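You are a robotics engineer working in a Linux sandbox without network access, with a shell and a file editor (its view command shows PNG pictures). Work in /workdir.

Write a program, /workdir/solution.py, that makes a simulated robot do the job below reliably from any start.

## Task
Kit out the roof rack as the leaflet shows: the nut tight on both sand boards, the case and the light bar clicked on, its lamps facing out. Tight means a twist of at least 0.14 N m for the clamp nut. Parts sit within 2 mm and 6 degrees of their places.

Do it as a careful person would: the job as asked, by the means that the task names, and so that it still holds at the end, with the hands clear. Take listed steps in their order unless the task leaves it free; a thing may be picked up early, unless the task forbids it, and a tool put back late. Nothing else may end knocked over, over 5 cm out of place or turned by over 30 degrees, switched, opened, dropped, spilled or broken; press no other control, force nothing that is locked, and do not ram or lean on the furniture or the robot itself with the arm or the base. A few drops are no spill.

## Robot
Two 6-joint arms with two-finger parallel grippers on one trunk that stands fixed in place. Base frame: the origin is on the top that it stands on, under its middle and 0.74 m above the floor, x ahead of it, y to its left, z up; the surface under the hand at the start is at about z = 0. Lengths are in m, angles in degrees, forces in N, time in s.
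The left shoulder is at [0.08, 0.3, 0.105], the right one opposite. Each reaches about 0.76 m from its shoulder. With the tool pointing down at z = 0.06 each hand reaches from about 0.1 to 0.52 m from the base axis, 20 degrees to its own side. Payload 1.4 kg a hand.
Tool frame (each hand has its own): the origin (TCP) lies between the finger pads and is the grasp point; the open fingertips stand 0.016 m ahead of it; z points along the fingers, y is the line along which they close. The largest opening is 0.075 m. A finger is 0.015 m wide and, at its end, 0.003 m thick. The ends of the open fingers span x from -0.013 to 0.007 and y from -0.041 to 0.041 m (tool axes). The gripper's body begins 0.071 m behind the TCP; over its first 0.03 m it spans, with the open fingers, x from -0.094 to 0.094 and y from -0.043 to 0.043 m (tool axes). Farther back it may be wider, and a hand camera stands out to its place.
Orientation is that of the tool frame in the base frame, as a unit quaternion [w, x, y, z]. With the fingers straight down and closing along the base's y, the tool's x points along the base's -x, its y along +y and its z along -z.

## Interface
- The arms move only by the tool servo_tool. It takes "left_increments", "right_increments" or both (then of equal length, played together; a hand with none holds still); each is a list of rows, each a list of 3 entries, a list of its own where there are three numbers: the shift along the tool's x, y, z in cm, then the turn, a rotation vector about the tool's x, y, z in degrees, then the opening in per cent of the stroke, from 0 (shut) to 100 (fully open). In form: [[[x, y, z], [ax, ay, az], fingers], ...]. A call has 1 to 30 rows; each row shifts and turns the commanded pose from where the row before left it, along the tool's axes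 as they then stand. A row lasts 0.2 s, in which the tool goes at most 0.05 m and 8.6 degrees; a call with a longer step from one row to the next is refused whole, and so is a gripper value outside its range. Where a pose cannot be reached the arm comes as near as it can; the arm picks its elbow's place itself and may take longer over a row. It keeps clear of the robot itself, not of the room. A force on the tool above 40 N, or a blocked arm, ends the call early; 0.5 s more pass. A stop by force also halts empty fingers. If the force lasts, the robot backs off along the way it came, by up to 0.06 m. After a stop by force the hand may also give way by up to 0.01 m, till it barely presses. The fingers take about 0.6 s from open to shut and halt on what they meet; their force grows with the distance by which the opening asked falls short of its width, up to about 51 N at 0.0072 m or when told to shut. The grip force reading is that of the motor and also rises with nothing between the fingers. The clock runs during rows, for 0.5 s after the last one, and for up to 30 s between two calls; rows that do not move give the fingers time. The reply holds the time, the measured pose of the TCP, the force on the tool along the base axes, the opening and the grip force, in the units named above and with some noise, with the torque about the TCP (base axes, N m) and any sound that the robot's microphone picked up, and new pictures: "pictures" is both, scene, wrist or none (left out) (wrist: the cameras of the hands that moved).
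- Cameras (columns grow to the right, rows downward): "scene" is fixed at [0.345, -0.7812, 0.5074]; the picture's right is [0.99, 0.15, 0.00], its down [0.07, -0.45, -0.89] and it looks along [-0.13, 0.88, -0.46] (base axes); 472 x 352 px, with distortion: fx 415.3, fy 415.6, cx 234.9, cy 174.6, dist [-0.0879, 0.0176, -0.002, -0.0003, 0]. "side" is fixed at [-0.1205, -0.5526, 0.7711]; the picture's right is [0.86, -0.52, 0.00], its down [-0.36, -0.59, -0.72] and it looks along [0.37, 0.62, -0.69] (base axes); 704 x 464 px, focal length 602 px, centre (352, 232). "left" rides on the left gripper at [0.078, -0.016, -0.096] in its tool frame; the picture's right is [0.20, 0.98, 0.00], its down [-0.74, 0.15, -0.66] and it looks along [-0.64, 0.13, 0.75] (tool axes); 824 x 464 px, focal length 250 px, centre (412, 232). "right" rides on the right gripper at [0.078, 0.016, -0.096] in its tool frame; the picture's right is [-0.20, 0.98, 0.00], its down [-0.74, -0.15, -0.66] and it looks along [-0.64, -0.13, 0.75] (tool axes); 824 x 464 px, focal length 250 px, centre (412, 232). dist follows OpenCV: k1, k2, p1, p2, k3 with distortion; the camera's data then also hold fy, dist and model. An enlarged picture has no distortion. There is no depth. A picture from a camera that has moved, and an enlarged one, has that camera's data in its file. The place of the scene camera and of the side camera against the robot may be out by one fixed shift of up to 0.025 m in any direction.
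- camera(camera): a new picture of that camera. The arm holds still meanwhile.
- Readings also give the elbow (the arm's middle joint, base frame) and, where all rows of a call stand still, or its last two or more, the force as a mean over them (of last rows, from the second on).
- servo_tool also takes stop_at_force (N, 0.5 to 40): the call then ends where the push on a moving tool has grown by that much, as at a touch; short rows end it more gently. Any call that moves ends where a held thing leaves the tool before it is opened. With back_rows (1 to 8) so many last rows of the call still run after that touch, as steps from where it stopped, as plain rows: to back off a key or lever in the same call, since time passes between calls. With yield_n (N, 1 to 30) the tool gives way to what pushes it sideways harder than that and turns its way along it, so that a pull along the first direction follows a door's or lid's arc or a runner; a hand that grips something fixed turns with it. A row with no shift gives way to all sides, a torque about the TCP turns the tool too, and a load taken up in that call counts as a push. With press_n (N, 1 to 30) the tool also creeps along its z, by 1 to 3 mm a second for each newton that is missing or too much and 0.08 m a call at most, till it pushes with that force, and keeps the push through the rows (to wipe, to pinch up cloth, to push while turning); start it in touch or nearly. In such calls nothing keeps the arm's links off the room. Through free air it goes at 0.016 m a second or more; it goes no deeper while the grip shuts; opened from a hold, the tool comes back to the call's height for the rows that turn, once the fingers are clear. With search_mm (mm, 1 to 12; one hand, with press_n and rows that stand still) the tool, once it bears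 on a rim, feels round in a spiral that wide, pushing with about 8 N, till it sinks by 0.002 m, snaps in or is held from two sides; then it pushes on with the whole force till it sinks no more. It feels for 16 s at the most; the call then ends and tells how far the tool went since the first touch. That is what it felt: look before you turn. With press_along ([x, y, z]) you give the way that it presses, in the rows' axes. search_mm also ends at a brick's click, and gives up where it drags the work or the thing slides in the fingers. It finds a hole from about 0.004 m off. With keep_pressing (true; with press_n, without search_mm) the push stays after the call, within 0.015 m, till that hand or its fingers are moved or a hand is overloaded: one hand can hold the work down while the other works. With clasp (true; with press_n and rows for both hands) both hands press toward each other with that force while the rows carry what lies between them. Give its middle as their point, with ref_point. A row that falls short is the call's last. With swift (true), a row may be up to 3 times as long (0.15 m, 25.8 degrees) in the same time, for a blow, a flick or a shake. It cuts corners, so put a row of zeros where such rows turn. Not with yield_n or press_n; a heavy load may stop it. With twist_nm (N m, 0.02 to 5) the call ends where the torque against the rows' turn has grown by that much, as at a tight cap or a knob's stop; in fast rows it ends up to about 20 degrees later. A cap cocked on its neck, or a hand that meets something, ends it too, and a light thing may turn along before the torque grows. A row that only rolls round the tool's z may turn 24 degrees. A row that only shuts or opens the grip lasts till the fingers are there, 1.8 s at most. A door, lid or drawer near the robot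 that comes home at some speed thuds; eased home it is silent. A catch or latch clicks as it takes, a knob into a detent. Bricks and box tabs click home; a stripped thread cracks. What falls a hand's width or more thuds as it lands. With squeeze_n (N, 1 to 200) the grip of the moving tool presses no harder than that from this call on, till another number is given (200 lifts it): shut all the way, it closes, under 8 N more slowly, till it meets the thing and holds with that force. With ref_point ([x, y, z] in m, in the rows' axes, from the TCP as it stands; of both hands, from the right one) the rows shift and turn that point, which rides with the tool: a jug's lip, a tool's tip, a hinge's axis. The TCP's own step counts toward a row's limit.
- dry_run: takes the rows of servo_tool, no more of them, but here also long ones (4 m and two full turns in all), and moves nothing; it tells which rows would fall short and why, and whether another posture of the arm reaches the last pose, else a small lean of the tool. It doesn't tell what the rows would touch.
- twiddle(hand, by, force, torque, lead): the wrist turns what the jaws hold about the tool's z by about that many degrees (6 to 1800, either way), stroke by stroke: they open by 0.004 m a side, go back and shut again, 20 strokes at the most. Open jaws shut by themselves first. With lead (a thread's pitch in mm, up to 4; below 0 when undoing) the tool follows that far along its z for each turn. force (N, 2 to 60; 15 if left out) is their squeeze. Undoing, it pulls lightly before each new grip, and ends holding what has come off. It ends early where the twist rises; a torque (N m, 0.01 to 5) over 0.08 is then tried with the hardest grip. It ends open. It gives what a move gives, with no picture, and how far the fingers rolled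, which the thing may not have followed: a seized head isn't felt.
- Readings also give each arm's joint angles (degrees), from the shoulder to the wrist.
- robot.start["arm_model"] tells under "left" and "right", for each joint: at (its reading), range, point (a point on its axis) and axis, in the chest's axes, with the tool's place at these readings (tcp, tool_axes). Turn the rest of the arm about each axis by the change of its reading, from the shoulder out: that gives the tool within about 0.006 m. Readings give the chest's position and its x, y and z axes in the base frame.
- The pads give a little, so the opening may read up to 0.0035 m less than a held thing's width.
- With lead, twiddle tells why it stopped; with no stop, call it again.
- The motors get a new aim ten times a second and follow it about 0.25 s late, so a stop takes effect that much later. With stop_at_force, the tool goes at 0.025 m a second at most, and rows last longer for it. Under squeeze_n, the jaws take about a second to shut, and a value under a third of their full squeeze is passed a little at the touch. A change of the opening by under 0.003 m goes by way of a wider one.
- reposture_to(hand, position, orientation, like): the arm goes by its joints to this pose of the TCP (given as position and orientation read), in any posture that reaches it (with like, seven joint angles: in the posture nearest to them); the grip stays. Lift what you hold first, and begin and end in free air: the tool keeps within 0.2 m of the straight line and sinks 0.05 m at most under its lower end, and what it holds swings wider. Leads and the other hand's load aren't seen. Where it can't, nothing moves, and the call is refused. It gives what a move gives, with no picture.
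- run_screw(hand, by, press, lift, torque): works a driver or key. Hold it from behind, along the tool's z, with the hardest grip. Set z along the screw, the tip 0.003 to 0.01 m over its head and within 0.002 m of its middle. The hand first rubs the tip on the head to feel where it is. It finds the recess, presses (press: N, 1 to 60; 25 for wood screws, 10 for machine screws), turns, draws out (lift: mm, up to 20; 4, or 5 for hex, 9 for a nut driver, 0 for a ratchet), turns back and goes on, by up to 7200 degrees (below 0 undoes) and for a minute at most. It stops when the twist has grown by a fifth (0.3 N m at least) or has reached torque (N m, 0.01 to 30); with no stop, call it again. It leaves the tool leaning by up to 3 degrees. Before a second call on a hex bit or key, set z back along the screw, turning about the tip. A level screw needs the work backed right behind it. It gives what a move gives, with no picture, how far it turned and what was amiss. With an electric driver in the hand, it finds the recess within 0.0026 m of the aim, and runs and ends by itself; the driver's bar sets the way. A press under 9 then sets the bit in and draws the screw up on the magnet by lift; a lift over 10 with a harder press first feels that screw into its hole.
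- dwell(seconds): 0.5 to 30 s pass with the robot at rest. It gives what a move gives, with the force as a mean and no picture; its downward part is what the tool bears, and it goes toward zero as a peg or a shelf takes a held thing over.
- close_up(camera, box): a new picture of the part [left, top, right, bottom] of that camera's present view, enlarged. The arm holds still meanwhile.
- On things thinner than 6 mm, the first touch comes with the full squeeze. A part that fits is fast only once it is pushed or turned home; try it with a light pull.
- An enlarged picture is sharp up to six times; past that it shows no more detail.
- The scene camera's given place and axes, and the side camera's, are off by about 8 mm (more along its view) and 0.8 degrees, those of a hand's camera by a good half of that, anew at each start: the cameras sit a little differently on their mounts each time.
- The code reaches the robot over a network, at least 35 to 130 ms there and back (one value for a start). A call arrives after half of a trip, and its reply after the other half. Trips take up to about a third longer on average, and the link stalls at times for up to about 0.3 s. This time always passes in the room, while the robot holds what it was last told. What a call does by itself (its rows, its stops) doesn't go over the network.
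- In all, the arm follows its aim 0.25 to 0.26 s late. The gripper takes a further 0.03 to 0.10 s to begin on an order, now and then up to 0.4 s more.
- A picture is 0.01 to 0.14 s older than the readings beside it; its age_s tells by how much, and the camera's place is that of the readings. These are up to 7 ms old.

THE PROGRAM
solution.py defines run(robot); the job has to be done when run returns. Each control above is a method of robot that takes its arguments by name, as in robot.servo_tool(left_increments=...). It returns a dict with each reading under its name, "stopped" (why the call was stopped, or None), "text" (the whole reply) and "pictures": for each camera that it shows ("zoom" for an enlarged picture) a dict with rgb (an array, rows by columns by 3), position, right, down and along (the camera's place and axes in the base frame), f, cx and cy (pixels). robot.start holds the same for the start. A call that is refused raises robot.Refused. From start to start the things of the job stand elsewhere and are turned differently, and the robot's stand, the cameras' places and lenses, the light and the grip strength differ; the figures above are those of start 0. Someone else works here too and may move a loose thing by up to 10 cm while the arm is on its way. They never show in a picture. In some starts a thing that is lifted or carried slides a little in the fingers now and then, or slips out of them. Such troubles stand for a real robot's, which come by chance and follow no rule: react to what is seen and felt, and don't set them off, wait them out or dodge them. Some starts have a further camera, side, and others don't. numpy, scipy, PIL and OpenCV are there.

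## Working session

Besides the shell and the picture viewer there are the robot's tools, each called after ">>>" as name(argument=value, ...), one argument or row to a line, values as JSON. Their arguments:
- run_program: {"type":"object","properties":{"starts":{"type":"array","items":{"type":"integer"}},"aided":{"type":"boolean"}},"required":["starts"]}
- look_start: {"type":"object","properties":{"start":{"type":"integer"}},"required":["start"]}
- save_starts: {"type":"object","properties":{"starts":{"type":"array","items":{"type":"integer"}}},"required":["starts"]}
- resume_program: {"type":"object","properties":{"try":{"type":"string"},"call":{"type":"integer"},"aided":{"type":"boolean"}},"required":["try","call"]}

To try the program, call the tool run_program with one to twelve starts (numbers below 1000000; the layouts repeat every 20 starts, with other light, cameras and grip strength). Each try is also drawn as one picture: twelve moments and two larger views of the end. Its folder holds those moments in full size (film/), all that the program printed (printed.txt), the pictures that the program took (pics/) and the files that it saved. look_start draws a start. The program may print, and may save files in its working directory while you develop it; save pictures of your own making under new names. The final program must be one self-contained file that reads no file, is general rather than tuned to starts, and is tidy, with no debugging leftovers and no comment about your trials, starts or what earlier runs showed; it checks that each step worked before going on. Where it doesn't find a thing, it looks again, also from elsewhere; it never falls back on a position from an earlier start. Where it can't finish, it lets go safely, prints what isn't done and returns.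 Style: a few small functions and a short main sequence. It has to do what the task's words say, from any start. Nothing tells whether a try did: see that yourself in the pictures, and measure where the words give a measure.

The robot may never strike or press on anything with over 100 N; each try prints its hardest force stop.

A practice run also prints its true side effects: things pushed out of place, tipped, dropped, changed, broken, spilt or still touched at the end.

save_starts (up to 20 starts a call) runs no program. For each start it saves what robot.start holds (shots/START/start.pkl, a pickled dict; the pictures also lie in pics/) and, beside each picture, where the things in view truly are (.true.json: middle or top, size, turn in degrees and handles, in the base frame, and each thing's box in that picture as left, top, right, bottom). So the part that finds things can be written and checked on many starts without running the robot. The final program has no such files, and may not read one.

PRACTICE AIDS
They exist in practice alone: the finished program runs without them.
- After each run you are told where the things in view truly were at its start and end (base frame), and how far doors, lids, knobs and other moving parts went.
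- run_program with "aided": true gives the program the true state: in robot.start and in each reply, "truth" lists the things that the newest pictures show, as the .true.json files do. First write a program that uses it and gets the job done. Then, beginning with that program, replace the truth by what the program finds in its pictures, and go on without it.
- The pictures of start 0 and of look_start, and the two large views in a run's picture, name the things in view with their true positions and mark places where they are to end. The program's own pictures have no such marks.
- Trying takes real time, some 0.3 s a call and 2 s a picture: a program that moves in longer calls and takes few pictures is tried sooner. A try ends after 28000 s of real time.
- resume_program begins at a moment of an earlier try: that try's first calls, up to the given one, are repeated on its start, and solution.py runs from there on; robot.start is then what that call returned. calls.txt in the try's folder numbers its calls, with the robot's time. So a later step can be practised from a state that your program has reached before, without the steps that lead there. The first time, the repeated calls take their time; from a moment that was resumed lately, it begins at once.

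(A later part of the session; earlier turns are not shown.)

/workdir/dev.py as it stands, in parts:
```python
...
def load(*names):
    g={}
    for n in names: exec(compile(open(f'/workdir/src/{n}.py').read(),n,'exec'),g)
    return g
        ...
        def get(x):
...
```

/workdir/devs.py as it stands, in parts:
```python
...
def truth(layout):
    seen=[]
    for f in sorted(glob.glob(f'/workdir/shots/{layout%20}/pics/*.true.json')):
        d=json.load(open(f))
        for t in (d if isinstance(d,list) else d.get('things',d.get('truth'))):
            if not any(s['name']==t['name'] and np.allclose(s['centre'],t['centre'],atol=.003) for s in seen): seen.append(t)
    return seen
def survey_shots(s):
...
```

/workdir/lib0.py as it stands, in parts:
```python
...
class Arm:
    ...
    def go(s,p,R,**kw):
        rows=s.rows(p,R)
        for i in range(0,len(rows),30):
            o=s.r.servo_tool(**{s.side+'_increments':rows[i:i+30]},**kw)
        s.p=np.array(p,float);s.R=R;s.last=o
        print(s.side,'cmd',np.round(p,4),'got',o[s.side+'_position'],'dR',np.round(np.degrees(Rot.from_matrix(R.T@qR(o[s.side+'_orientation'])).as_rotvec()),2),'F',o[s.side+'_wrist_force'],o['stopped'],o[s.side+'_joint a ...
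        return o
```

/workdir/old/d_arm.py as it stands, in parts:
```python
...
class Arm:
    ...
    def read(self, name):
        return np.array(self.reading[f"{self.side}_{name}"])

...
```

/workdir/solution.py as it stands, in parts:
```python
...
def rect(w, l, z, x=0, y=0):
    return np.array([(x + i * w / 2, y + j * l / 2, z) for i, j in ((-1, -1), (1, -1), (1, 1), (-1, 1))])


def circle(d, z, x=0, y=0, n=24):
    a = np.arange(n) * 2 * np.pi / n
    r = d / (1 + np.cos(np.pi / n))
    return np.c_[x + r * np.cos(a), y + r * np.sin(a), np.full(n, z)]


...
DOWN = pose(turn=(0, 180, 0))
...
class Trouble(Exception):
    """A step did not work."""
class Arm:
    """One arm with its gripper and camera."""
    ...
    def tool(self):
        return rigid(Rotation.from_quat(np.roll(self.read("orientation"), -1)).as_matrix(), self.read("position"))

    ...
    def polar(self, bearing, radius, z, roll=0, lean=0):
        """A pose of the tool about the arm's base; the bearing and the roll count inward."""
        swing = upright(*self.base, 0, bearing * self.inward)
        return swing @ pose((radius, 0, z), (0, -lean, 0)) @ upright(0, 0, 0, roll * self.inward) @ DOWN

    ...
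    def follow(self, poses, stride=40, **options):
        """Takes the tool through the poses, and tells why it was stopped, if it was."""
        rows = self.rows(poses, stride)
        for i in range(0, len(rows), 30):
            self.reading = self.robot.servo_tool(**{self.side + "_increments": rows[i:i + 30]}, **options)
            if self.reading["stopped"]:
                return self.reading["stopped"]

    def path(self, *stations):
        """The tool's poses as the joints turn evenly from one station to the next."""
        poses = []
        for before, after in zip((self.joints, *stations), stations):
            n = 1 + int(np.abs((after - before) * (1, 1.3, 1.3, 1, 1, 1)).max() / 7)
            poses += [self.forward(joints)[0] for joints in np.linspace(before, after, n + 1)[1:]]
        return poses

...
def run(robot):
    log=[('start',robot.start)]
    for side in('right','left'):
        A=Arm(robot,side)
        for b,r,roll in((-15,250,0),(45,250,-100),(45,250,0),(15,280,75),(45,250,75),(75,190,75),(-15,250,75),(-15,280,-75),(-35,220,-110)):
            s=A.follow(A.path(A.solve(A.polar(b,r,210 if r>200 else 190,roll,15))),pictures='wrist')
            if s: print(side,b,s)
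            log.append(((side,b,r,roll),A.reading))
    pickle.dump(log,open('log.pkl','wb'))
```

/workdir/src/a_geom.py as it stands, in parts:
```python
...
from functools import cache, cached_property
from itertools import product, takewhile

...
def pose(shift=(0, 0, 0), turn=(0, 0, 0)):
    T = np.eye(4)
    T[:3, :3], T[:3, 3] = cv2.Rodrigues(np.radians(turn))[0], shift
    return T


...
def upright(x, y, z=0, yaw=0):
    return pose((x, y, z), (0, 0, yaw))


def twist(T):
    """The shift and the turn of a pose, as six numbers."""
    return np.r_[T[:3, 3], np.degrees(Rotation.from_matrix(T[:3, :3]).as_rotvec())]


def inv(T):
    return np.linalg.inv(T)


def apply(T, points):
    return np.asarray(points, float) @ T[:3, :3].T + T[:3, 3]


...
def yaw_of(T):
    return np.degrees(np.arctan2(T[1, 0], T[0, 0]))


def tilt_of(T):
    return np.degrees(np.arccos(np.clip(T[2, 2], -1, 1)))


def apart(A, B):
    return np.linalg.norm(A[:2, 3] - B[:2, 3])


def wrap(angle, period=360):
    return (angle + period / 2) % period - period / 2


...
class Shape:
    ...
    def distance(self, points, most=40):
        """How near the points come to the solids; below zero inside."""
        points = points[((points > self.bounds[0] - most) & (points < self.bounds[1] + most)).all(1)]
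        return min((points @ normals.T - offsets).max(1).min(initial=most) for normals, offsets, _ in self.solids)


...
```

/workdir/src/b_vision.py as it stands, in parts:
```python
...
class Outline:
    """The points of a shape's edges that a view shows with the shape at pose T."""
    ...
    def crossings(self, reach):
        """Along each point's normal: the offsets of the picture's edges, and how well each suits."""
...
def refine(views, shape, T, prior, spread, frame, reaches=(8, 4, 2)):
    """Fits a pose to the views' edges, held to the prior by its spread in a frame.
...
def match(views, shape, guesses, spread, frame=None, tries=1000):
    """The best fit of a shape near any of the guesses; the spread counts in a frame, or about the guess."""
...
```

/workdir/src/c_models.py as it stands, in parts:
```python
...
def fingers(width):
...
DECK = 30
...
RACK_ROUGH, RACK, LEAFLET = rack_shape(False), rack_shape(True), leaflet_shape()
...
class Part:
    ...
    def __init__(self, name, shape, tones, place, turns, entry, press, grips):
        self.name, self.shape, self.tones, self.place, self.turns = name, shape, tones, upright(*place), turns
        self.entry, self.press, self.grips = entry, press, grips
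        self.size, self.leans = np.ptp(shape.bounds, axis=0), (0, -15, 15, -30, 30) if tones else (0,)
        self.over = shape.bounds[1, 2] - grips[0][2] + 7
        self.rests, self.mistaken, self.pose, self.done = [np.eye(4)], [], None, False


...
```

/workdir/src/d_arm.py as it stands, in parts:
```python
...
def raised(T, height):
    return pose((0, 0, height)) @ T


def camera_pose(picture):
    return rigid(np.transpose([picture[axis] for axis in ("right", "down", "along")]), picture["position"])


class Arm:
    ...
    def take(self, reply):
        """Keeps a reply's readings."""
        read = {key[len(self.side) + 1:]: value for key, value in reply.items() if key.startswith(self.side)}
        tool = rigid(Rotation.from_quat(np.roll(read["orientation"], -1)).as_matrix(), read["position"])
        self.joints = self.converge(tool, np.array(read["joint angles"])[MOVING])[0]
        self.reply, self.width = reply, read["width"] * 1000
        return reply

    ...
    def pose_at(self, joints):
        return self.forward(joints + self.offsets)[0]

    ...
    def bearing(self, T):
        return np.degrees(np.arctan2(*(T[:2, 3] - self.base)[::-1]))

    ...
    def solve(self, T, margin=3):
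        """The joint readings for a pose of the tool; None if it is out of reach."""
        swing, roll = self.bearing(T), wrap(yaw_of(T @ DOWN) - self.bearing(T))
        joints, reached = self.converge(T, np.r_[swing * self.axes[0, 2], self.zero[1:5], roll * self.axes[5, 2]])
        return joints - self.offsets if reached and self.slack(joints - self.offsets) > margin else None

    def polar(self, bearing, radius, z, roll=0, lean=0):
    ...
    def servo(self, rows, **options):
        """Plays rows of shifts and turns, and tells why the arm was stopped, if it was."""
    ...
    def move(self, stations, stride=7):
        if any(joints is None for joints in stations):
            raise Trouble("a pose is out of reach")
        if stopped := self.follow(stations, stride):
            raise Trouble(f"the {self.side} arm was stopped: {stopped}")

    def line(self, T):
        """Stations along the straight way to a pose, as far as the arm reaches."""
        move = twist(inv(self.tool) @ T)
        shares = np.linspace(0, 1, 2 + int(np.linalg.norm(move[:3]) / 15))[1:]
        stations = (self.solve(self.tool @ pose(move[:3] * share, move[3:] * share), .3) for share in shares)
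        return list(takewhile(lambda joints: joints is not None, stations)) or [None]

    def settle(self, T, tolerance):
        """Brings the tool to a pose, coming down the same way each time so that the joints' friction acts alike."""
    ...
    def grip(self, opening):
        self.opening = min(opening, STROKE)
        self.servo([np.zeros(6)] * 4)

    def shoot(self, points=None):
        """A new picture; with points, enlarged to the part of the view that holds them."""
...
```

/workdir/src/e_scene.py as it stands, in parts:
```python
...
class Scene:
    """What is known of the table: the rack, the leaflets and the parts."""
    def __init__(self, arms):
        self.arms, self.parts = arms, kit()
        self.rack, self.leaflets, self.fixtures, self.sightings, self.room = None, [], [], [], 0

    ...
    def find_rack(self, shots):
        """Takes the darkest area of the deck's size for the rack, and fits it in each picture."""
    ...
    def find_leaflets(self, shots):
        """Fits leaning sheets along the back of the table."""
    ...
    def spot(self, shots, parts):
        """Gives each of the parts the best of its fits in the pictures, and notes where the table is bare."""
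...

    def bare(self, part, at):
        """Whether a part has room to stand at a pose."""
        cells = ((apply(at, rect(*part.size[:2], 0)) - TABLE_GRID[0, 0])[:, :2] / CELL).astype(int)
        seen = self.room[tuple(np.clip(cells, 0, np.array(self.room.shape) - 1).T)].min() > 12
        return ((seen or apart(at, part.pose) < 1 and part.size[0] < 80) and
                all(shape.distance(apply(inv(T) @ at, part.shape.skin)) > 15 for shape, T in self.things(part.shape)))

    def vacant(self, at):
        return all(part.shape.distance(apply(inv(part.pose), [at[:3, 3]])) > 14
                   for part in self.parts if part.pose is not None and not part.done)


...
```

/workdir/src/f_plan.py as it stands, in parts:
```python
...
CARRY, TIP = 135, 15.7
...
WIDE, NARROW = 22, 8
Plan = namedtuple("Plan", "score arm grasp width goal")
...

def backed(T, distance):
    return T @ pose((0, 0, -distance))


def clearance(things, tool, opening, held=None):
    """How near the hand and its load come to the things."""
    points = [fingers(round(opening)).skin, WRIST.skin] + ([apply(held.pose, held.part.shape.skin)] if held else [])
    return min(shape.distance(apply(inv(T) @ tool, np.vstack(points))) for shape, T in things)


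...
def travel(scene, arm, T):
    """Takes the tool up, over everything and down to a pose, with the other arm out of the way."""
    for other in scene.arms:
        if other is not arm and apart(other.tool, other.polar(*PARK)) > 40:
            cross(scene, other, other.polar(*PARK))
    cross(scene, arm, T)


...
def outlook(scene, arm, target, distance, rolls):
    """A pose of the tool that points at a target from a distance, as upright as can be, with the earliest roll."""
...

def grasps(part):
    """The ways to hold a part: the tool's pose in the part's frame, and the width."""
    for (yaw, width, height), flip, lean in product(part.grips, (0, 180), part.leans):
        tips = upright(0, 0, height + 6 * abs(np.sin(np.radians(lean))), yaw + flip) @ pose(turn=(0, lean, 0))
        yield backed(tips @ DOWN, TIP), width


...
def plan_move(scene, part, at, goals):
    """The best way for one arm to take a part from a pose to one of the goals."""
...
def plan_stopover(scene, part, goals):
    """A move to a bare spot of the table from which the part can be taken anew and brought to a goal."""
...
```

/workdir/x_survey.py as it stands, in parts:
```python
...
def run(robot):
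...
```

```bash
cd /workdir && cat > t15.py <<'E'
from devs import *
import sys
cal=pickle.load(open('cal9.pkl','rb'))
NAME={'first':'sand board','second':'sand board','clamp':'clamp nut','light':'light bar','cargo':'model cargo case','cool':'model cool box','green':'model jerry can','red':'model jerry can','extinguisher':'model extinguisher'}
def setup(s):
    arms,S=survey_shots(s);sc=Scene(arms);sc.rack=cal[s][0];tr=truth(s)
    sc.leaflets=[sc.rack@upright(205,-30),sc.rack@upright(208,630)];sc.spot(S,[])
    for p in sc.parts:
        c=[t for t in tr if t['name']==NAME[p.name.split()[0]]]
        if not c: continue
        t=c[-1 if p.name[:3] in('sec','red') else 0]
        p.pose=upright(*np.array(t['centre'][:2])*1000,t['foot_top_z'][0]*1000,t['yaw']+{'light':90,'green':180,'red':180}.get(p.name.split()[0],0))
    return sc
if __name__=='__main__':
  for s in map(int,sys.argv[1:]):
    sc=setup(s);print(s,twist(sc.rack)[[0,1,5]])
    for p in sc.parts:
        if p.pose is None: continue
        t=time.time();goals=[sc.rack@p.place@upright(0,0,0,y) for y in p.turns];pl=plan_move(sc,p,p.pose,goals);o=''
        if pl.score<10:
            o=f'direct {pl.score:.0f}; stop';pl=plan_stopover(sc,p,goals);o+=str(twist(pl.goal)[[0,1,5]]) if pl.arm else ''
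        print(f'   {p.name[:9]:9} {twist(p.pose)[[0,1,5]]}',o,f'{pl.score:.1f}',pl.arm and pl.arm.side,pl.arm and round(tilt_of(pl.grasp@DOWN)),round(time.time()-t,1))
        p.pose,p.done=goals[0],True
E
(python3 t15.py 21 22 25 26 > o1.txt & python3 t15.py 28 32 37 39 > o2.txt; wait); cat o1.txt o2.txt
```

```text
Still running in the background as job /tmp/bash_jobs.1000/376c6a7cd60f (pid 2617).
```

```bash
cd /workdir && kill -- -$(cat /tmp/bash_jobs.1000/376c6a7cd60f/pid); cat o1.txt o2.txt; cat > t16.py <<'E'
from t15 import *
import cProfile,pstats
sc=setup(21);p=sc.parts[4];goals=[sc.rack@p.place]
cProfile.run('plan_move(sc,p,p.pose,goals)','/tmp/prof');pstats.Stats('/tmp/prof').sort_stats('cumtime').print_stats(12)
print(len(fingers(40).skin),len(WRIST.skin))
E
timeout 200 python3 t16.py | cut -c1-150 | tail -22; env | grep -i thread; nproc
```

```text
21 [290.  -68.3  -2.4]
   first san [359. 194.  24.]  22.0 left 15 0.5
   second sa [383. 141.  24.]  20.6 left 15 0.5
   clamp nut [212.  40. -69.]  21.5 right 0 2.4
   light bar [582. 203.  38.]  19.7 left 30 0.6
   cargo cas [458. -79.  71.]  18.6 right 15 0.5
   cool box  [ 168. -294.  161.] direct -inf; stop[ 170. -240.   45.] 23.3 right 15 17.7
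   green jer [123. -74. 109.]  26.0 right 0 0.4
   red jerry [ 176. -122.   35.]  26.0 right 0 0.4
   extinguis [ 321. -295.  -17.]  25.7 right 0 2.8
22 [199.1  29.5  -1.8]
   first san [260. 261.  -5.]  24.5 left 0 0.6
   second sa [256. 204.  -5.]  23.1 left 0 0.6
   clamp nut [117. 151.  61.]  21.5 left 0 2.8
   light bar [372. 189.  71.]  25.7 left 0 0.5
   cargo cas [ 271. -287.   95.]  23.5 right 15 0.6
   cool box  [ 176. -214.   94.]  22.9 right 0 0.9
   green jer [  95. -123.   23.]  26.0 right 0 0.5
   red jerry [ -69. -139.   71.]  23.5 right 15 0.3
   extinguis [375.   7. -66.]  23.5 right 15 1.9
25 [ 289.3 -265.5    0.1]
   first san [172. -45. -24.]  24.5 right 0 0.7
   second sa [149. -98. -24.]  23.1 right 0 0.7
   clamp nut [381. -78. -12.]  21.5 right 0 2.0
   light bar [427.  23. -47.]  20.9 right 0 0.4
   cargo cas [ 314. -499.    6.]  26.0 right 0 0.5
   cool box  [ 127. -455.   50.]  26.0 right 0 1.0
   green jer [ 216. -540.  101.]  26.0 right 0 0.5
   red jerry [ 436. -468. -167.]  23.5 right 15 0.5
   extinguis [ 483. -269. -101.]  19.2 right 30 2.7
26 [303.3  31.9  -0.9]
   first san [322. 272. -10.]  23.6 left 0 0.5
   second sa [312. 214. -10.]  21.8 left 0 0.6
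   clamp nut [435. 216.  88.]  20.9 left 0 1.7
   light bar [ 561.  266. -177.] direct -inf; stop[410. 270.  90.] 21.0 left 30 14.6
   cargo cas [ 341. -237.  -89.]  21.1 right 15 0.7
   cool box  [ 435. -294.   28.] direct -inf; stop[ 435. -294.    0.] 23.5 right 0 5.2
   green jer [  77. -114. -101.] direct -inf; stop[  77. -114.    0.] 24.5 right 0 1.7
   red jerry [ 423. -189.  141.] direct -inf; stop[ 423. -189.   90.] 25.3 right 0 1.8
   extinguis [ 234. -190.  -40.]  24.3 right 0 2.1

         182112 function calls (181990 primitive calls) in 0.628 seconds

   Ordered by: cumulative time
   List reduced from 182 to 12 due to restriction <12>

   ncalls  tottime  percall  cumtime  percall filename:lineno(function)
        1    0.000    0.000    0.628    0.628 {built-in method builtins.exec}
        1    0.000    0.000    0.628    0.628 <string>:1(<module>)
        1    0.000    0.000    0.628    0.628 f_plan:82(plan_move)
       21    0.000    0.000    0.625    0.030 f_plan:72(ease)
       42    0.001    0.000    0.523    0.012 d_arm:82(solve)
       42    0.026    0.001    0.517    0.012 d_arm:65(converge)
      432    0.081    0.000    0.275    0.001 d_arm:54(forward)
      432    0.039    0.000    0.141    0.000 a_geom:31(twist)
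  556/444    0.001    0.000    0.102    0.000 {built-in method builtins.min}
       12    0.000    0.000    0.101    0.008 f_plan:77(<genexpr>)
        8    0.000    0.000    0.101    0.013 f_plan:16(clearance)
     2643    0.023    0.000    0.082    0.000 a_geom:15(pose)


766 204
2
```

```bash
cd /workdir && python3 - <<'E'
s=open('src/f_plan.py').read()
s=s[:s.index("def grasps(part):")]+'''def ways_to_hold(arms, part):
    for arm, (yaw, width, height), flip, lean in product(arms, part.grips, (0, 180), part.leans):
        tips = upright(0, 0, height + 6 * abs(np.sin(np.radians(lean))), yaw + flip) @ pose(turn=(0, lean, 0))
        yield Plan(0, arm, backed(tips @ DOWN, TIP), width, None)


def rated(scene, part, plans, at, setting):
    """The plans whose hand can take a part from a pose or set it there; the best keep far from things and limits."""
    things, kept = scene.things(part.shape), []
    for plan in plans:
        T = at @ plan.grasp
        ends = T, raised(T, 32) if setting else backed(T, part.over)
        stations = list(takewhile(lambda joints: joints is not None, map(plan.arm.solve, ends)))
        if len(stations) == 2:
            clear = min(clearance(things, end, plan.width + (NARROW if setting else WIDE)) for end in ends)
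            score = min(clear, 7) + min(18, *map(plan.arm.slack, stations)) / 3 - tilt_of(T @ DOWN) / 12
            kept += [plan._replace(score=plan.score + score, goal=at if setting else plan.goal)] * int(clear > 1)
    return kept


def best_of(plans):
    return max(plans, key=lambda plan: plan.score, default=Plan(-np.inf, *[None] * 4))


def plan_move(scene, part, goals):
    """The best way to take a part to one of the goals, or else to a bare spot from which it can be taken there."""
    ways = list(ways_to_hold(scene.arms, part))
    picks = rated(scene, part, ways, part.pose, False)
    best = best_of(plan for goal in goals for plan in rated(scene, part, picks, goal, True))
    if best.score > 12 or not picks:
        return best
    placings = [plan for goal in goals for plan in rated(scene, part, ways, goal, True)]
    for tried, spot in enumerate(islice(scene.bare_spots(part), 150)):
        if best.score > 16 - tried / 10:
            break
        first, second = best_of(rated(scene, part, picks, spot, True)), best_of(rated(scene, part, placings, spot, False))
        best = best_of([best, first._replace(score=min(first.score, second.score) - 6)])
    return best
'''
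open('src/f_plan.py','w').write(s)
s=open('src/e_scene.py').read()
old=s[s.index("    def bare(self, part, at):"):s.index("    def vacant(self, at):")]
s=s.replace(old,'''    def bare_spots(self, part):
        """Poses at which a part has room to stand, the nearest first."""
        cells = TABLE_GRID[::18, ::18][self.room[::18, ::18] > 25]
        spots = [upright(x, y, 0, yaw) for x, y, _ in cells if 150 < x < 480 for yaw in range(0, 360, 60)]
        for spot in sorted(spots, key=lambda spot: apart(spot, part.pose)):
            skin = apply(spot, part.shape.skin)
            room = self.room[tuple(((skin - TABLE_GRID[0, 0])[:, :2] // CELL).astype(int).T)].min()
            if room > 12 and all(shape.distance(apply(inv(T), skin)) > 15 for shape, T in self.things(part.shape)):
                yield spot

''')
s=s.replace("cells if 150 < x < 480 for","cells if 150 < x < 480 and abs(y) < 560 for")
open('src/e_scene.py','w').write(s)
s=open('src/a_geom.py').read()
s=s.replace("from itertools import product, takewhile","from itertools import islice, product, takewhile")
open('src/a_geom.py','w').write(s)
s=open('src/d_arm.py').read()
s=s.replace('''        swing, roll = self.bearing(T), wrap(yaw_of(T @ DOWN) - self.bearing(T))
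''','''        swing, roll = self.bearing(T), wrap(yaw_of(T @ DOWN) - self.bearing(T))
        if np.linalg.norm(backed(T, 250)[:2, 3] - self.base) > 540:
            return None
''')
s=s.replace('''def camera_pose(picture):''','''def backed(T, distance):
    return T @ pose((0, 0, -distance))


def camera_pose(picture):''')
open('src/d_arm.py','w').write(s)
s=open('src/f_plan.py').read()
s=s.replace('''def backed(T, distance):
    return T @ pose((0, 0, -distance))


''','')
open('src/f_plan.py','w').write(s)
s=open('t15.py').read()
s=s.replace("pl=plan_move(sc,p,p.pose,goals);o=''","pl=plan_move(sc,p,goals);o=''")
s=s.replace("""        if pl.score<10:
            o=f'direct {pl.score:.0f}; stop';pl=plan_stopover(sc,p,goals);o+=str(twist(pl.goal)[[0,1,5]]) if pl.arm else ''
""","""        if pl.arm and pl.goal[2,3]<1: o='stop'+str(twist(pl.goal)[[0,1,5]])
        if not(o or pl.score<19): p.pose,p.done=goals[0],True;continue
""")
open('t15.py','w').write(s)
E
(timeout 300 python3 -u t15.py 21 22 25 26 > o1.txt & timeout 300 python3 -u t15.py 28 32 37 39 > o2.txt; wait); cat o1.txt o2.txt
```

```text
21 [290.  -68.3  -2.4]
   cargo cas [458. -79.  71.]  18.6 right 15 0.2
   cool box  [ 168. -294.  161.] stop[ 158. -228.   60.] 17.2 right 0 1.2
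22 [199.1  29.5  -1.8]
25 [ 289.3 -265.5    0.1]
26 [303.3  31.9  -0.9]
   light bar [ 561.  266. -177.] stop[158. 168. 180.] 15.0 left 30 1.1
   cool box  [ 435. -294.   28.] stop[ 446. -336.    0.] 17.5 right 0 0.8
   green jer [  77. -114. -101.] stop[ 158. -120.    0.] 17.8 right 0 0.6
   red jerry [ 423. -189.  141.] stop[ 446. -228.  120.] 18.3 right 0 0.6
28 [294.7 -69.2  -0.8]
   light bar [453. -18.  83.]  17.7 right 15 0.2
   red jerry [ 145. -270.   95.] stop[ 230. -336. -120.] 12.8 right 30 4.9
32 [283.8 130.4  -1. ]
   red jerry [460.  63. -30.]  -inf None None 0.1
37 [282.8  84.9   1.7]
   light bar [562. 376. 168.] stop[158. -84.   0.] 15.7 left 15 1.7
   red jerry [ 236. -126.  -86.] stop[ 194. -120.  120.] 18.5 right 0 0.5
39 [ 301.  -165.     0.4]
   clamp nut [ 486. -243.  148.]  -inf None None 0.2
   light bar [496.  -9. -91.]  -inf None None 0.2
   extinguis [ 433. -200.  -32.]  18.9 right 0 0.8
```

```bash
cd /workdir && sed -i 's/sc.leaflets=\[sc.rack@upright(205,-30),sc.rack@upright(208,630)\];/[setattr(a,"offsets",o) for a,o in zip(arms,cal[s][1])];sc.find_leaflets(S);/' t15.py && cat > t16.py <<'E'
from t15 import *
for s,k in((32,7),(39,2),(39,3),(28,7)):
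    sc=setup(s);p=sc.parts[k];print(s,p.name,twist(p.pose)[[0,1,5]],[twist(T)[[0,1,5]] for T in sc.leaflets])
    for w in ways_to_hold(sc.arms,p):
        T=p.pose@w.grasp;j=[w.arm.solve(E) for E in (T,backed(T,p.over))]
        if j[0] is None: continue
        c=[clearance([th],T,w.width+WIDE) for th in sc.things(p.shape)]
        print('  ',w.arm.side,round(tilt_of(w.grasp@DOWN)),j[0],j[1] is not None,round(min(c),1),np.argmin(c),len(c))
E
python3 t16.py
```

```text
32 red jerry can [460.  63. -30.] [array([524. , 137.7,  -2. ]), array([505.1, 766.7,   0.2])]
   right 30 [ 56.   66.   32.7  76.3 118.5 -95. ] False -1.3 11 12
   left 15 [30.5 40.  69.5 54.2 90.6  1. ] True 22.6 11 12
   left 30 [30.6 25.5 95.5 27.7 90.8  1. ] True 14.9 11 12
39 clamp nut [ 486. -243.  148.] [array([ 543.2, -191.5,   -0.6]), array([514.9, 456.4,  -0.8])]
   right 0 [ 3.4 47.4 63.  72.8 88.9 36.2] True -8.9 8 12
   right 0 [ 6.  50.  58.4 74.9 88.9  8.8] True -0.7 8 12
   right 0 [  8.7  49.4  59.5  74.4  88.9 -18.5] True -9.2 8 12
   right 0 [ 11.1  45.9  65.8  71.6  88.9 -46.1] True 5.4 8 12
   right 0 [ 1.  37.3 80.4 65.6 88.9 93.8] True 20.8 11 12
   right 0 [ 12.5  40.7  74.6  67.9  88.9 -74.7] True 16.2 7 12
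   right 0 [ 1.6 42.7 71.3 69.3 88.9 64.4] True 7.9 8 12
   right 0 [  12.5   35.4   83.5   64.4   88.9 -104.6] True 7.0 7 12
39 light bar [496.  -9. -91.] [array([ 543.2, -191.5,   -0.6]), array([514.9, 456.4,  -0.8])]
   right 30 [ 19.7  45.2  76.5  49.6  61.2 114.5] True 16.4 8 12
   right 30 [ 27.9  50.7  56.8  59.8  63.1 -56.6] True 28.6 11 12
   left 30 [ 30.7  53.7  49.2  62.8  64.7 -57.1] True 24.8 1 12
   left 30 [ 22.7  47.1  71.   51.5  62.8 114.1] True 1.1 0 12
28 red jerry can [ 145. -270.   95.] [array([505.9, -53.4,   3.5]), array([509.6, 571.3,  -0.9])]
   right 0 [ 41.6 -36.9 149.6  68.1  87.1 -53.2] True -7.9 10 12
   right 15 [ 15.9 -44.8 150.6  72.1  72.4 -78.5] True -8.0 10 12
   right 15 [ 56.4 -21.4 146.5  67.7  96.2 -37.4] True -2.3 10 12
   right 30 [ -14.8  -37.9  150.2   79.4   58.9 -112.3] False -7.5 10 12
   right 30 [ 64.4  -4.  142.4  69.1 101.5 -26.9] True 3.0 4 12
   right 0 [ -9.4 -43.1 151.6  72.4  87.   75.8] True -7.9 10 12
   right 15 [ 21.6 -40.9 149.5  76.9 101.4 107.4] True -8.0 10 12
   right 15 [-33.1 -31.8 151.6  70.4  75.2  51.1] True -8.0 10 12
   right 30 [-46.2 -14.  150.1  68.9  68.6  35. ] True -7.4 10 12
   left 30 [79.2 52.7 47.6 49.7 85.  -4.4] True -7.3 10 12
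```

```bash
cd /workdir && cat > src/g_job.py <<'E'


# ----------------------------------------------------------------- looking

SURVEY = ((-15, 250, 75), (15, 280, 75), (45, 250, 75), (75, 200, 75), (45, 250, 0), (45, 250, -100),
          (15, 280, -75), (-15, 250, 0), (-15, 280, -75), (-35, 220, -110))


def sweep(scene, swing=0):
    """Pictures of the whole table from both hands."""
    shots = []
    for arm in scene.arms:
        for bearing, radius, roll in SURVEY:
            travel(scene, arm, arm.polar(bearing + swing, radius, 205, roll, 15))
            shots.append(arm.shoot())
    return shots


def survey(scene):
    shots = sweep(scene)
    scene.find_rack(shots)
    if scene.rack is None:
        raise Trouble("the rack was not found")
    scene.find_leaflets(shots)
    nearer = []
    for arm, roll in product(scene.arms, (-70, 0, 70)):
        T = outlook(scene, arm, scene.rack @ upright(30, -20, DECK), 130, (roll, roll / 2))
        if T is not None:
            travel(scene, arm, T)
            nearer.append(arm.shoot())
    scene.find_rack(nearer)
    scene.leaflets = []
    scene.find_leaflets(shots)
    scene.spot(shots + nearer, scene.parts)


def around(shape, T, margin):
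    return apply(T, list(product(*(shape.bounds + [[-margin], [margin]]).T)))


def measure(scene, arm, part, spread, turns=(0,)):
    """Fits a part, in any of the turns, in an enlarged picture; tells whether it is there."""
    view = arm.shoot(around(part.shape, part.pose, 2 * spread)).view(scene.things(part.shape))
    guesses = [part.pose @ upright(0, 0, 0, turn) for turn in turns]
    fit = match([view], part.shape, guesses, (spread, spread, min(spread, 4), 1.5, 1.5, 1.5 * spread))
    if fit.share > .7:
        part.pose = fit.pose
    return fit.share > .7


def inspect(scene, part):
    """Looks at a part from near by and from aslant, to learn where it stands and which way it faces."""
    arm = min(scene.arms, key=lambda arm: np.linalg.norm(part.pose[:2, 3] - arm.base))
    aslant = (yaw_of(part.pose) + 45 - arm.bearing(part.pose)) * arm.inward
    rolls = sorted(range(-105, 106, 15), key=lambda roll: abs(wrap(roll - aslant, 90)) + abs(roll) / 8)
    T = outlook(scene, arm, raised(part.pose, part.size[2]), 65, rolls)
    if T is None:
        return False
    travel(scene, arm, T)
    expected = part.pose
    scene.spot([arm.shoot()], [part])
    if part.pose is None:
        part.pose = expected
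    part.pose = upright(*part.pose[:3, 3], yaw_of(part.pose))
    return measure(scene, arm, part, 4, part.doubts)


def find(scene, part):
    for swing in (7, -7, 14, 0):
        if part.pose is not None:
            if inspect(scene, part):
                return
            part.mistaken.append(part.pose)
        scene.spot(sweep(scene, swing), [part for part in scene.parts if not part.done])
    raise Trouble(f"the {part.name} was not found")


def look_at_load(arm):
    """Measures how the held part sits in the fingers."""
    part, grasp = arm.held
    shot = arm.shoot(around(part.shape, arm.tool @ grasp, 6))
    for looseness in (1, 3):
        spread = np.array([3 * looseness, .7, 3 * looseness, 1.5, 5 * looseness, 1.5])
        fit = match([shot.view()], part.shape, [shot.tool @ grasp], spread, shot.tool)
        if fit.share > .7:
            arm.held = Held(part, inv(shot.tool) @ fit.pose)
            return
    raise Trouble(f"the {part.name} is not seen in the fingers")


def look_at_rack(scene, arm, near):
    """The rack's pose as this hand sees it from here."""
    shot = arm.shoot(apply(near, rect(170, 170, 0)))
    load = [(arm.held.part.shape, shot.tool @ arm.held.pose)] if arm.held else []
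    view, frame = shot.view(scene.things(RACK) + load), upright(*near[:3, 3])
    rough = match([view], RACK_ROUGH, [scene.rack], (4, 4, 3, 1.2, 1.2, 1.5), frame)
    fit = refine([view], RACK, rough.pose, scene.rack, (4, 4, 3, 1.2, 1.2, 1.5), frame, (3, 2))
    if fit.share < .6:
        raise Trouble("the rack is not seen")
    return fit.pose


# ---------------------------------------------------------------- handling


def off(T, goal):
    """How far a pose is from a goal: sideways, in height, and in its turn."""
    miss = twist(inv(goal) @ T)
    return np.array([np.hypot(*miss[:2]), abs(miss[2]), np.linalg.norm(miss[3:])])


def pick(scene, part, plan):
    arm = plan.arm
    arm.grip(plan.width + WIDE)
    travel(scene, arm, backed(part.pose @ plan.grasp, part.over + 8))
    for spread in (6, 2, 2, 2):
        if not measure(scene, arm, part, spread):
            raise Trouble(f"the {part.name} is no longer there")
        aim = backed(upright(*part.pose[:3, 3], yaw_of(part.pose)) @ plan.grasp, part.over)
        if (off(arm.tool, aim) < (1.2, 1.2, 2)).all():
            break
        arm.settle(aim, .7)
    arm.move(arm.line(backed(arm.tool, -part.over)), 2)
    arm.grip(0)
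    if abs(arm.width - plan.width) > 4.5:
        arm.grip(plan.width + WIDE)
        raise Trouble(f"the fingers missed the {part.name}")
    arm.held, part.pose = Held(part, inv(plan.grasp)), None
    arm.move(arm.line(backed(arm.tool, part.over)), 3)
    look_at_load(arm)


def press(arm, force, **options):
    down = list(-arm.tool[2, :3])
    arm.servo([np.zeros(6)] * 15, press_n=force, press_along=down, **options)


def let_go(arm):
    part, grasp = arm.held
    arm.held, part.pose = None, arm.tool @ grasp
    arm.grip(arm.width + NARROW + 2)


def set_aside(scene, arm, goal):
    travel(scene, arm, raised(goal @ inv(arm.held.pose), 25))
    look_at_load(arm)
    arm.settle(raised(goal @ inv(arm.held.pose), 6), 1.5)
    press(arm, 4)
    let_go(arm)


def seat(scene, arm, goal):
    part, place = arm.held.part, inv(scene.rack) @ goal
    travel(scene, arm, raised(goal @ inv(arm.held.pose), part.entry + 20))
    for _ in range(6):
        look_at_load(arm)
        goal = look_at_rack(scene, arm, goal) @ place
        above = goal @ upright(0, 0, part.entry + 3)
        if (off(arm.tool @ arm.held.pose, above) < (.7, 1.5, 1.2)).all():
            break
        arm.settle(above @ inv(arm.held.pose), .4)
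    arm.move(arm.line(raised(arm.tool, -part.entry - 3)), 1)
    if part.press or (inv(goal) @ arm.tool @ arm.held.pose)[2, 3] > 2.5:
        press(arm, part.press or 6, search_mm=3)
    let_go(arm)


def tighten(arm):
    for _ in range(4):
        arm.take(arm.robot.twiddle(hand=arm.side, by=1800, force=15, torque=.2, lead=1.25))
        if arm.reply["stopped"]:
            break


def check(scene, arm, part, goal):
    place = inv(scene.rack) @ goal
    arm.move(arm.line(raised(arm.tool, 32)), 3)
    goal = look_at_rack(scene, arm, goal) @ place
    part.pose = goal
    if not measure(scene, arm, part, 2) or (off(part.pose, goal) > (1.8, 1.5, 5)).any():
        raise Trouble(f"the {part.name} does not sit in its place")
    part.pose, part.done = scene.rack @ place, True


def mount(scene, part):
    goals = [scene.rack @ part.place @ upright(0, 0, 0, turn) for turn in part.turns]
    for _ in range(3):
        find(scene, part)
        plan = plan_move(scene, part, goals)
        if plan.arm is None:
            raise Trouble(f"the {part.name} is out of reach")
        pick(scene, part, plan)
        if plan.goal[2, 3] < DECK / 2:
            set_aside(scene, plan.arm, plan.goal)
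            continue
        seat(scene, plan.arm, plan.goal)
        if not part.tones:
            tighten(plan.arm)
        return check(scene, plan.arm, part, plan.goal)


def run(robot):
    scene = Scene([Arm(robot, "right"), Arm(robot, "left")])
    survey(scene)
    for part in scene.parts:
        try:
            mount(scene, part)
        except Trouble as trouble:
            print(trouble)
            break
E
python3 - <<'E'
s=open('/workdir/src/c_models.py').read()
s=s.replace("        self.over = ","        self.doubts = (0,) if len(turns) > 1 else (0, 180) if self.size[0] > 25 else range(0, 360, 45)\n        self.over = ")
open('/workdir/src/c_models.py','w').write(s)
E
cat > src/z_dev.py <<'E'


# ======================= development only =======================
import pickle as _pickle, time as _time, traceback as _tb, os as _os, json as _json
np.set_printoptions(precision=1, suppress=True, linewidth=220)
_CFG = _json.load(open('/workdir/dev.json')) if _os.path.exists('/workdir/dev.json') else {}
_DEV = dict(n=0, k=0, t0=_time.time(), view=None)


def _log(*a):
    with open('log.txt', 'a') as f:
        print(f"[{_DEV['n']}|{_time.time() - _DEV['t0']:.0f}s]", *a, file=f)


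def _pack(r):
    r = dict(r)
    r['pictures'] = {k: {**p, 'rgb': cv2.imencode('.png', p['rgb'])[1]} for k, p in r.get('pictures', {}).items()}
    return r


def _unpack(r):
    r = dict(r)
    r['pictures'] = {k: {**p, 'rgb': cv2.imdecode(p['rgb'], 1)} for k, p in r.get('pictures', {}).items()}
    return r


def _read(path):
    out = []
    with open(path, 'rb') as f:
        try:
            while True: out.append(_pickle.load(f))
        except EOFError: return out


class _Done(BaseException): pass


class _Robot:
    def __init__(s, robot, replay=()):
        s.real, s.replay, s.f = robot, list(replay), open('log.pkl', 'wb')
        s.Refused = robot.Refused if robot else RuntimeError
        s.start = _unpack(s.replay.pop(0)[2]) if s.replay else robot.start
        _pickle.dump(('start', {}, _pack(s.start)), s.f)

    def __getattr__(s, name):
        def call(**kw):
            _DEV['n'] += 1
            if s.replay:
                nm, _, r = s.replay.pop(0)
                if nm != name: raise RuntimeError(f'replay diverged at {_DEV["n"]}: {nm} vs {name}')
                r = _unpack(r)
            elif s.real is None: raise _Done()
            else: r = getattr(s.real, name)(**kw)
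            _pickle.dump((name, kw, _pack(r)), s.f); s.f.flush()
            _DEV['reply'] = r
            extra = {k: v for k, v in kw.items() if 'increments' not in k and k not in ('camera', 'box')}
            if extra or r.get('stopped'):
                keep = [l for l in r['text'].split('\n') if not l.startswith(('left_', 'right_', 'chest', 'time:'))]
                _log('   CALL', name, extra, '| stopped:', r.get('stopped'), '|', ' / '.join(keep)[:700])
            return r
        return call


def _overlay(view, shape, T, tag):
    im = np.ascontiguousarray((255 * (view.rgb / 255.) ** .7).astype(np.uint8))
    l = Outline(view, shape, T)
    if len(l.point):
        o, suit = l.crossings(2); ok = ((np.abs(o) < 1.2) & (suit > .15)).any(1)
        for p, good in zip(l.pixel, ok):
            cv2.circle(im, tuple(int(round(c)) for c in p * 16), 20, (0, 255, 0) if good else (255, 0, 255), -1, cv2.LINE_AA, 4)
    cv2.putText(im, f"{_DEV['n']} {tag}", (5, 22), 0, .7, (255, 255, 0), 2)
    cv2.imwrite(f"ov_{_DEV['n']:04d}_{tag}.jpg", im[..., ::-1])


def _trace(name, show):
    inner = globals()[name]
    def outer(*a, **k):
        try: r = inner(*a, **k)
        except Trouble as e:
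            _log('  !', name, e); raise
        show(r, *a, **k)
        return r
    globals()[name] = outer


def _keep(r, views, shape, *a, **k):
    _DEV['last'] = (views[0], shape, r)
    _DEV.setdefault('fits', {})[id(r.pose)] = _DEV['last']
    if len(_DEV['fits']) > 8: _DEV['fits'].pop(next(iter(_DEV['fits'])))


def _fit(tag):
    v, shape, f = _DEV['last']; _overlay(v, shape, f.pose, tag)
    return f'{tag} share {f.share:.2f} n {f.support:.0f}'


def _brief(T): return None if T is None else twist(T)


_trace('refine', _keep); _trace('match', _keep)
_trace('measure', lambda r, sc, arm, part, *a: _log('  ', _fit('measure'), _brief(_DEV['last'][2].pose), r))
_trace('look_at_load', lambda r, arm: _log('  ', _fit('load'), 'tool in part', twist(inv(arm.held.pose) @ DOWN), 'w', round(arm.width, 1)))
_trace('look_at_rack', lambda r, sc, arm, near: _log('  ', _fit('rack'), twist(inv(near) @ r @ inv(sc.rack) @ near)))
_trace('off', lambda r, T, goal: _log('     off', twist(inv(goal) @ T)))
_trace('plan_move', lambda p, sc, part, goals: _log('PLAN', part.name, _brief(part.pose), round(p.score, 1), p.arm and (p.arm.side, twist(p.grasp @ DOWN), _brief(p.goal))))
_trace('survey', lambda r, sc: _log('SURVEY rack', _brief(sc.rack), 'sightings', [sum(s[0] is a for s in sc.sightings) for a in sc.arms], [a.offsets for a in sc.arms], [twist(T)[[0, 1, 5]] for T in sc.leaflets], *[f'\n     {p.name} {_brief(p.pose)}' for p in sc.parts]))
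for _n in ('pick', 'seat', 'check', 'set_aside', 'inspect', 'tighten'):
    _trace(_n, lambda r, *a, _n=_n: _log(' =', _n, r if r is not None else ''))
_settle, _move = Arm.settle, Arm.move


def _dev_move(arm, stations, stride=7):
    _move(arm, stations, stride)
    if stride < 5:
        aim = arm.pose_at(stations[-1])
        _log('       move', stride, 'miss', (arm.tool - aim)[:3, 3], twist(arm.tool @ inv(aim))[3:], 'dq', (arm.joints - stations[-1]).round(2).tolist(), 'F', arm.reply[arm.side + '_wrist_force'])


Arm.move = _dev_move
_run = run


def run(robot):
    replay = _read(_CFG['replay'])[:_CFG['calls'] + 1] if 'replay' in _CFG else ()
    try: _run(_Robot(robot, replay))
    except _Done: pass
    except Exception:
        _log(_tb.format_exc()); print(_tb.format_exc()[-600:])
    _log('END')
E
cat > build.sh <<'E'
#!/bin/bash
# build.sh [dev]: concatenates the sources into solution.py
cd /workdir; cat src/[a-h]_*.py > solution.py; [ "$1" = dev ] && cat src/z_dev.py >> solution.py
python3 -c "import ast;ast.parse(open('/workdir/solution.py').read())"; python3 -m pyflakes solution.py 2>/dev/null; wc -l solution.py
E
./build.sh dev; python3 -c "import pyflakes" 
```

```text
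1229 solution.pyTraceback (most recent call last):
  File "<string>", line 1, in <module>
    import pyflakes
ModuleNotFoundError: No module named 'pyflakes'
```

>>> run_program(
  starts=[40],
  aided=true,
)

```text
start 40: the program ran to its end; ended at 295 s after 134 calls; force stops 0; side effects: rk board0 is still touched; picture: runs/010_start40/film.png
truly, at the start (base frame, m): sand board middle [0.297, 0.311, 0.017], turned -18.0 degrees; sand board middle [0.279, 0.256, 0.017], turned -18.0 degrees; model jerry can middle [0.447, -0.009, 0.024], turned 104.0 degrees; model jerry can middle [0.393, -0.25, 0.024], turned -67.0 degrees; model extinguisher middle [0.501, -0.27, 0.022], turned -62.0 degrees; model cool box middle [0.327, -0.2, 0.016], turned -1.0 degrees; clamp nut middle [0.122, 0.054, 0.006], turned 157.0 degrees; model cargo case middle [0.245, -0.274, 0.015], turned -170.0 degrees; light bar middle [0.457, 0.157, 0.011], turned -169.0 degrees; board rest middle [0.288, 0.283, 0.007], turned -18.0 degrees; spur gear middle [0.351, 0.422, 0.02], turned -90.0 degrees; output gear middle [0.275, 0.422, 0.027], turned -90.0 degrees; gear block middle [0.313, 0.46, 0.006], turned -90.0 degrees; input gear middle [0.351, 0.498, 0.032], turned -90.0 degrees; idler gear middle [0.275, 0.498, 0.027], turned -90.0 degrees; thumb nut middle [0.423, 0.53, 0.006], turned -90.0 degrees
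truly, at the end (base frame, m): sand board middle [0.29, 0.036, 0.086], turned -89.0 degrees; sand board middle [0.288, 0.036, 0.037], turned -90.0 degrees; model jerry can middle [0.447, -0.009, 0.024], turned 104.0 degrees; model jerry can middle [0.393, -0.25, 0.024], turned -67.0 degrees; model extinguisher middle [0.501, -0.27, 0.022], turned -62.0 degrees; model cool box middle [0.327, -0.2, 0.016], turned -1.0 degrees; clamp nut middle [0.122, 0.054, 0.006], turned 157.0 degrees; model cargo case middle [0.245, -0.274, 0.015], turned -170.0 degrees; light bar middle [0.457, 0.157, 0.011], turned -169.0 degrees; board rest middle [0.288, 0.283, 0.007], turned -18.0 degrees; roof rack leaflet middle [0.611, 0.1, 0.133], turned -93.0 degrees; orange t-shirt middle [0.2, -0.753, 0.026]; output gear middle [0.275, 0.422, 0.027], turned -90.0 degrees; spur gear middle [0.351, 0.422, 0.02], turned -90.0 degrees; gear block middle [0.313, 0.46, 0.006], turned -90.0 degrees
the second sand board is not seen in the fingers
```

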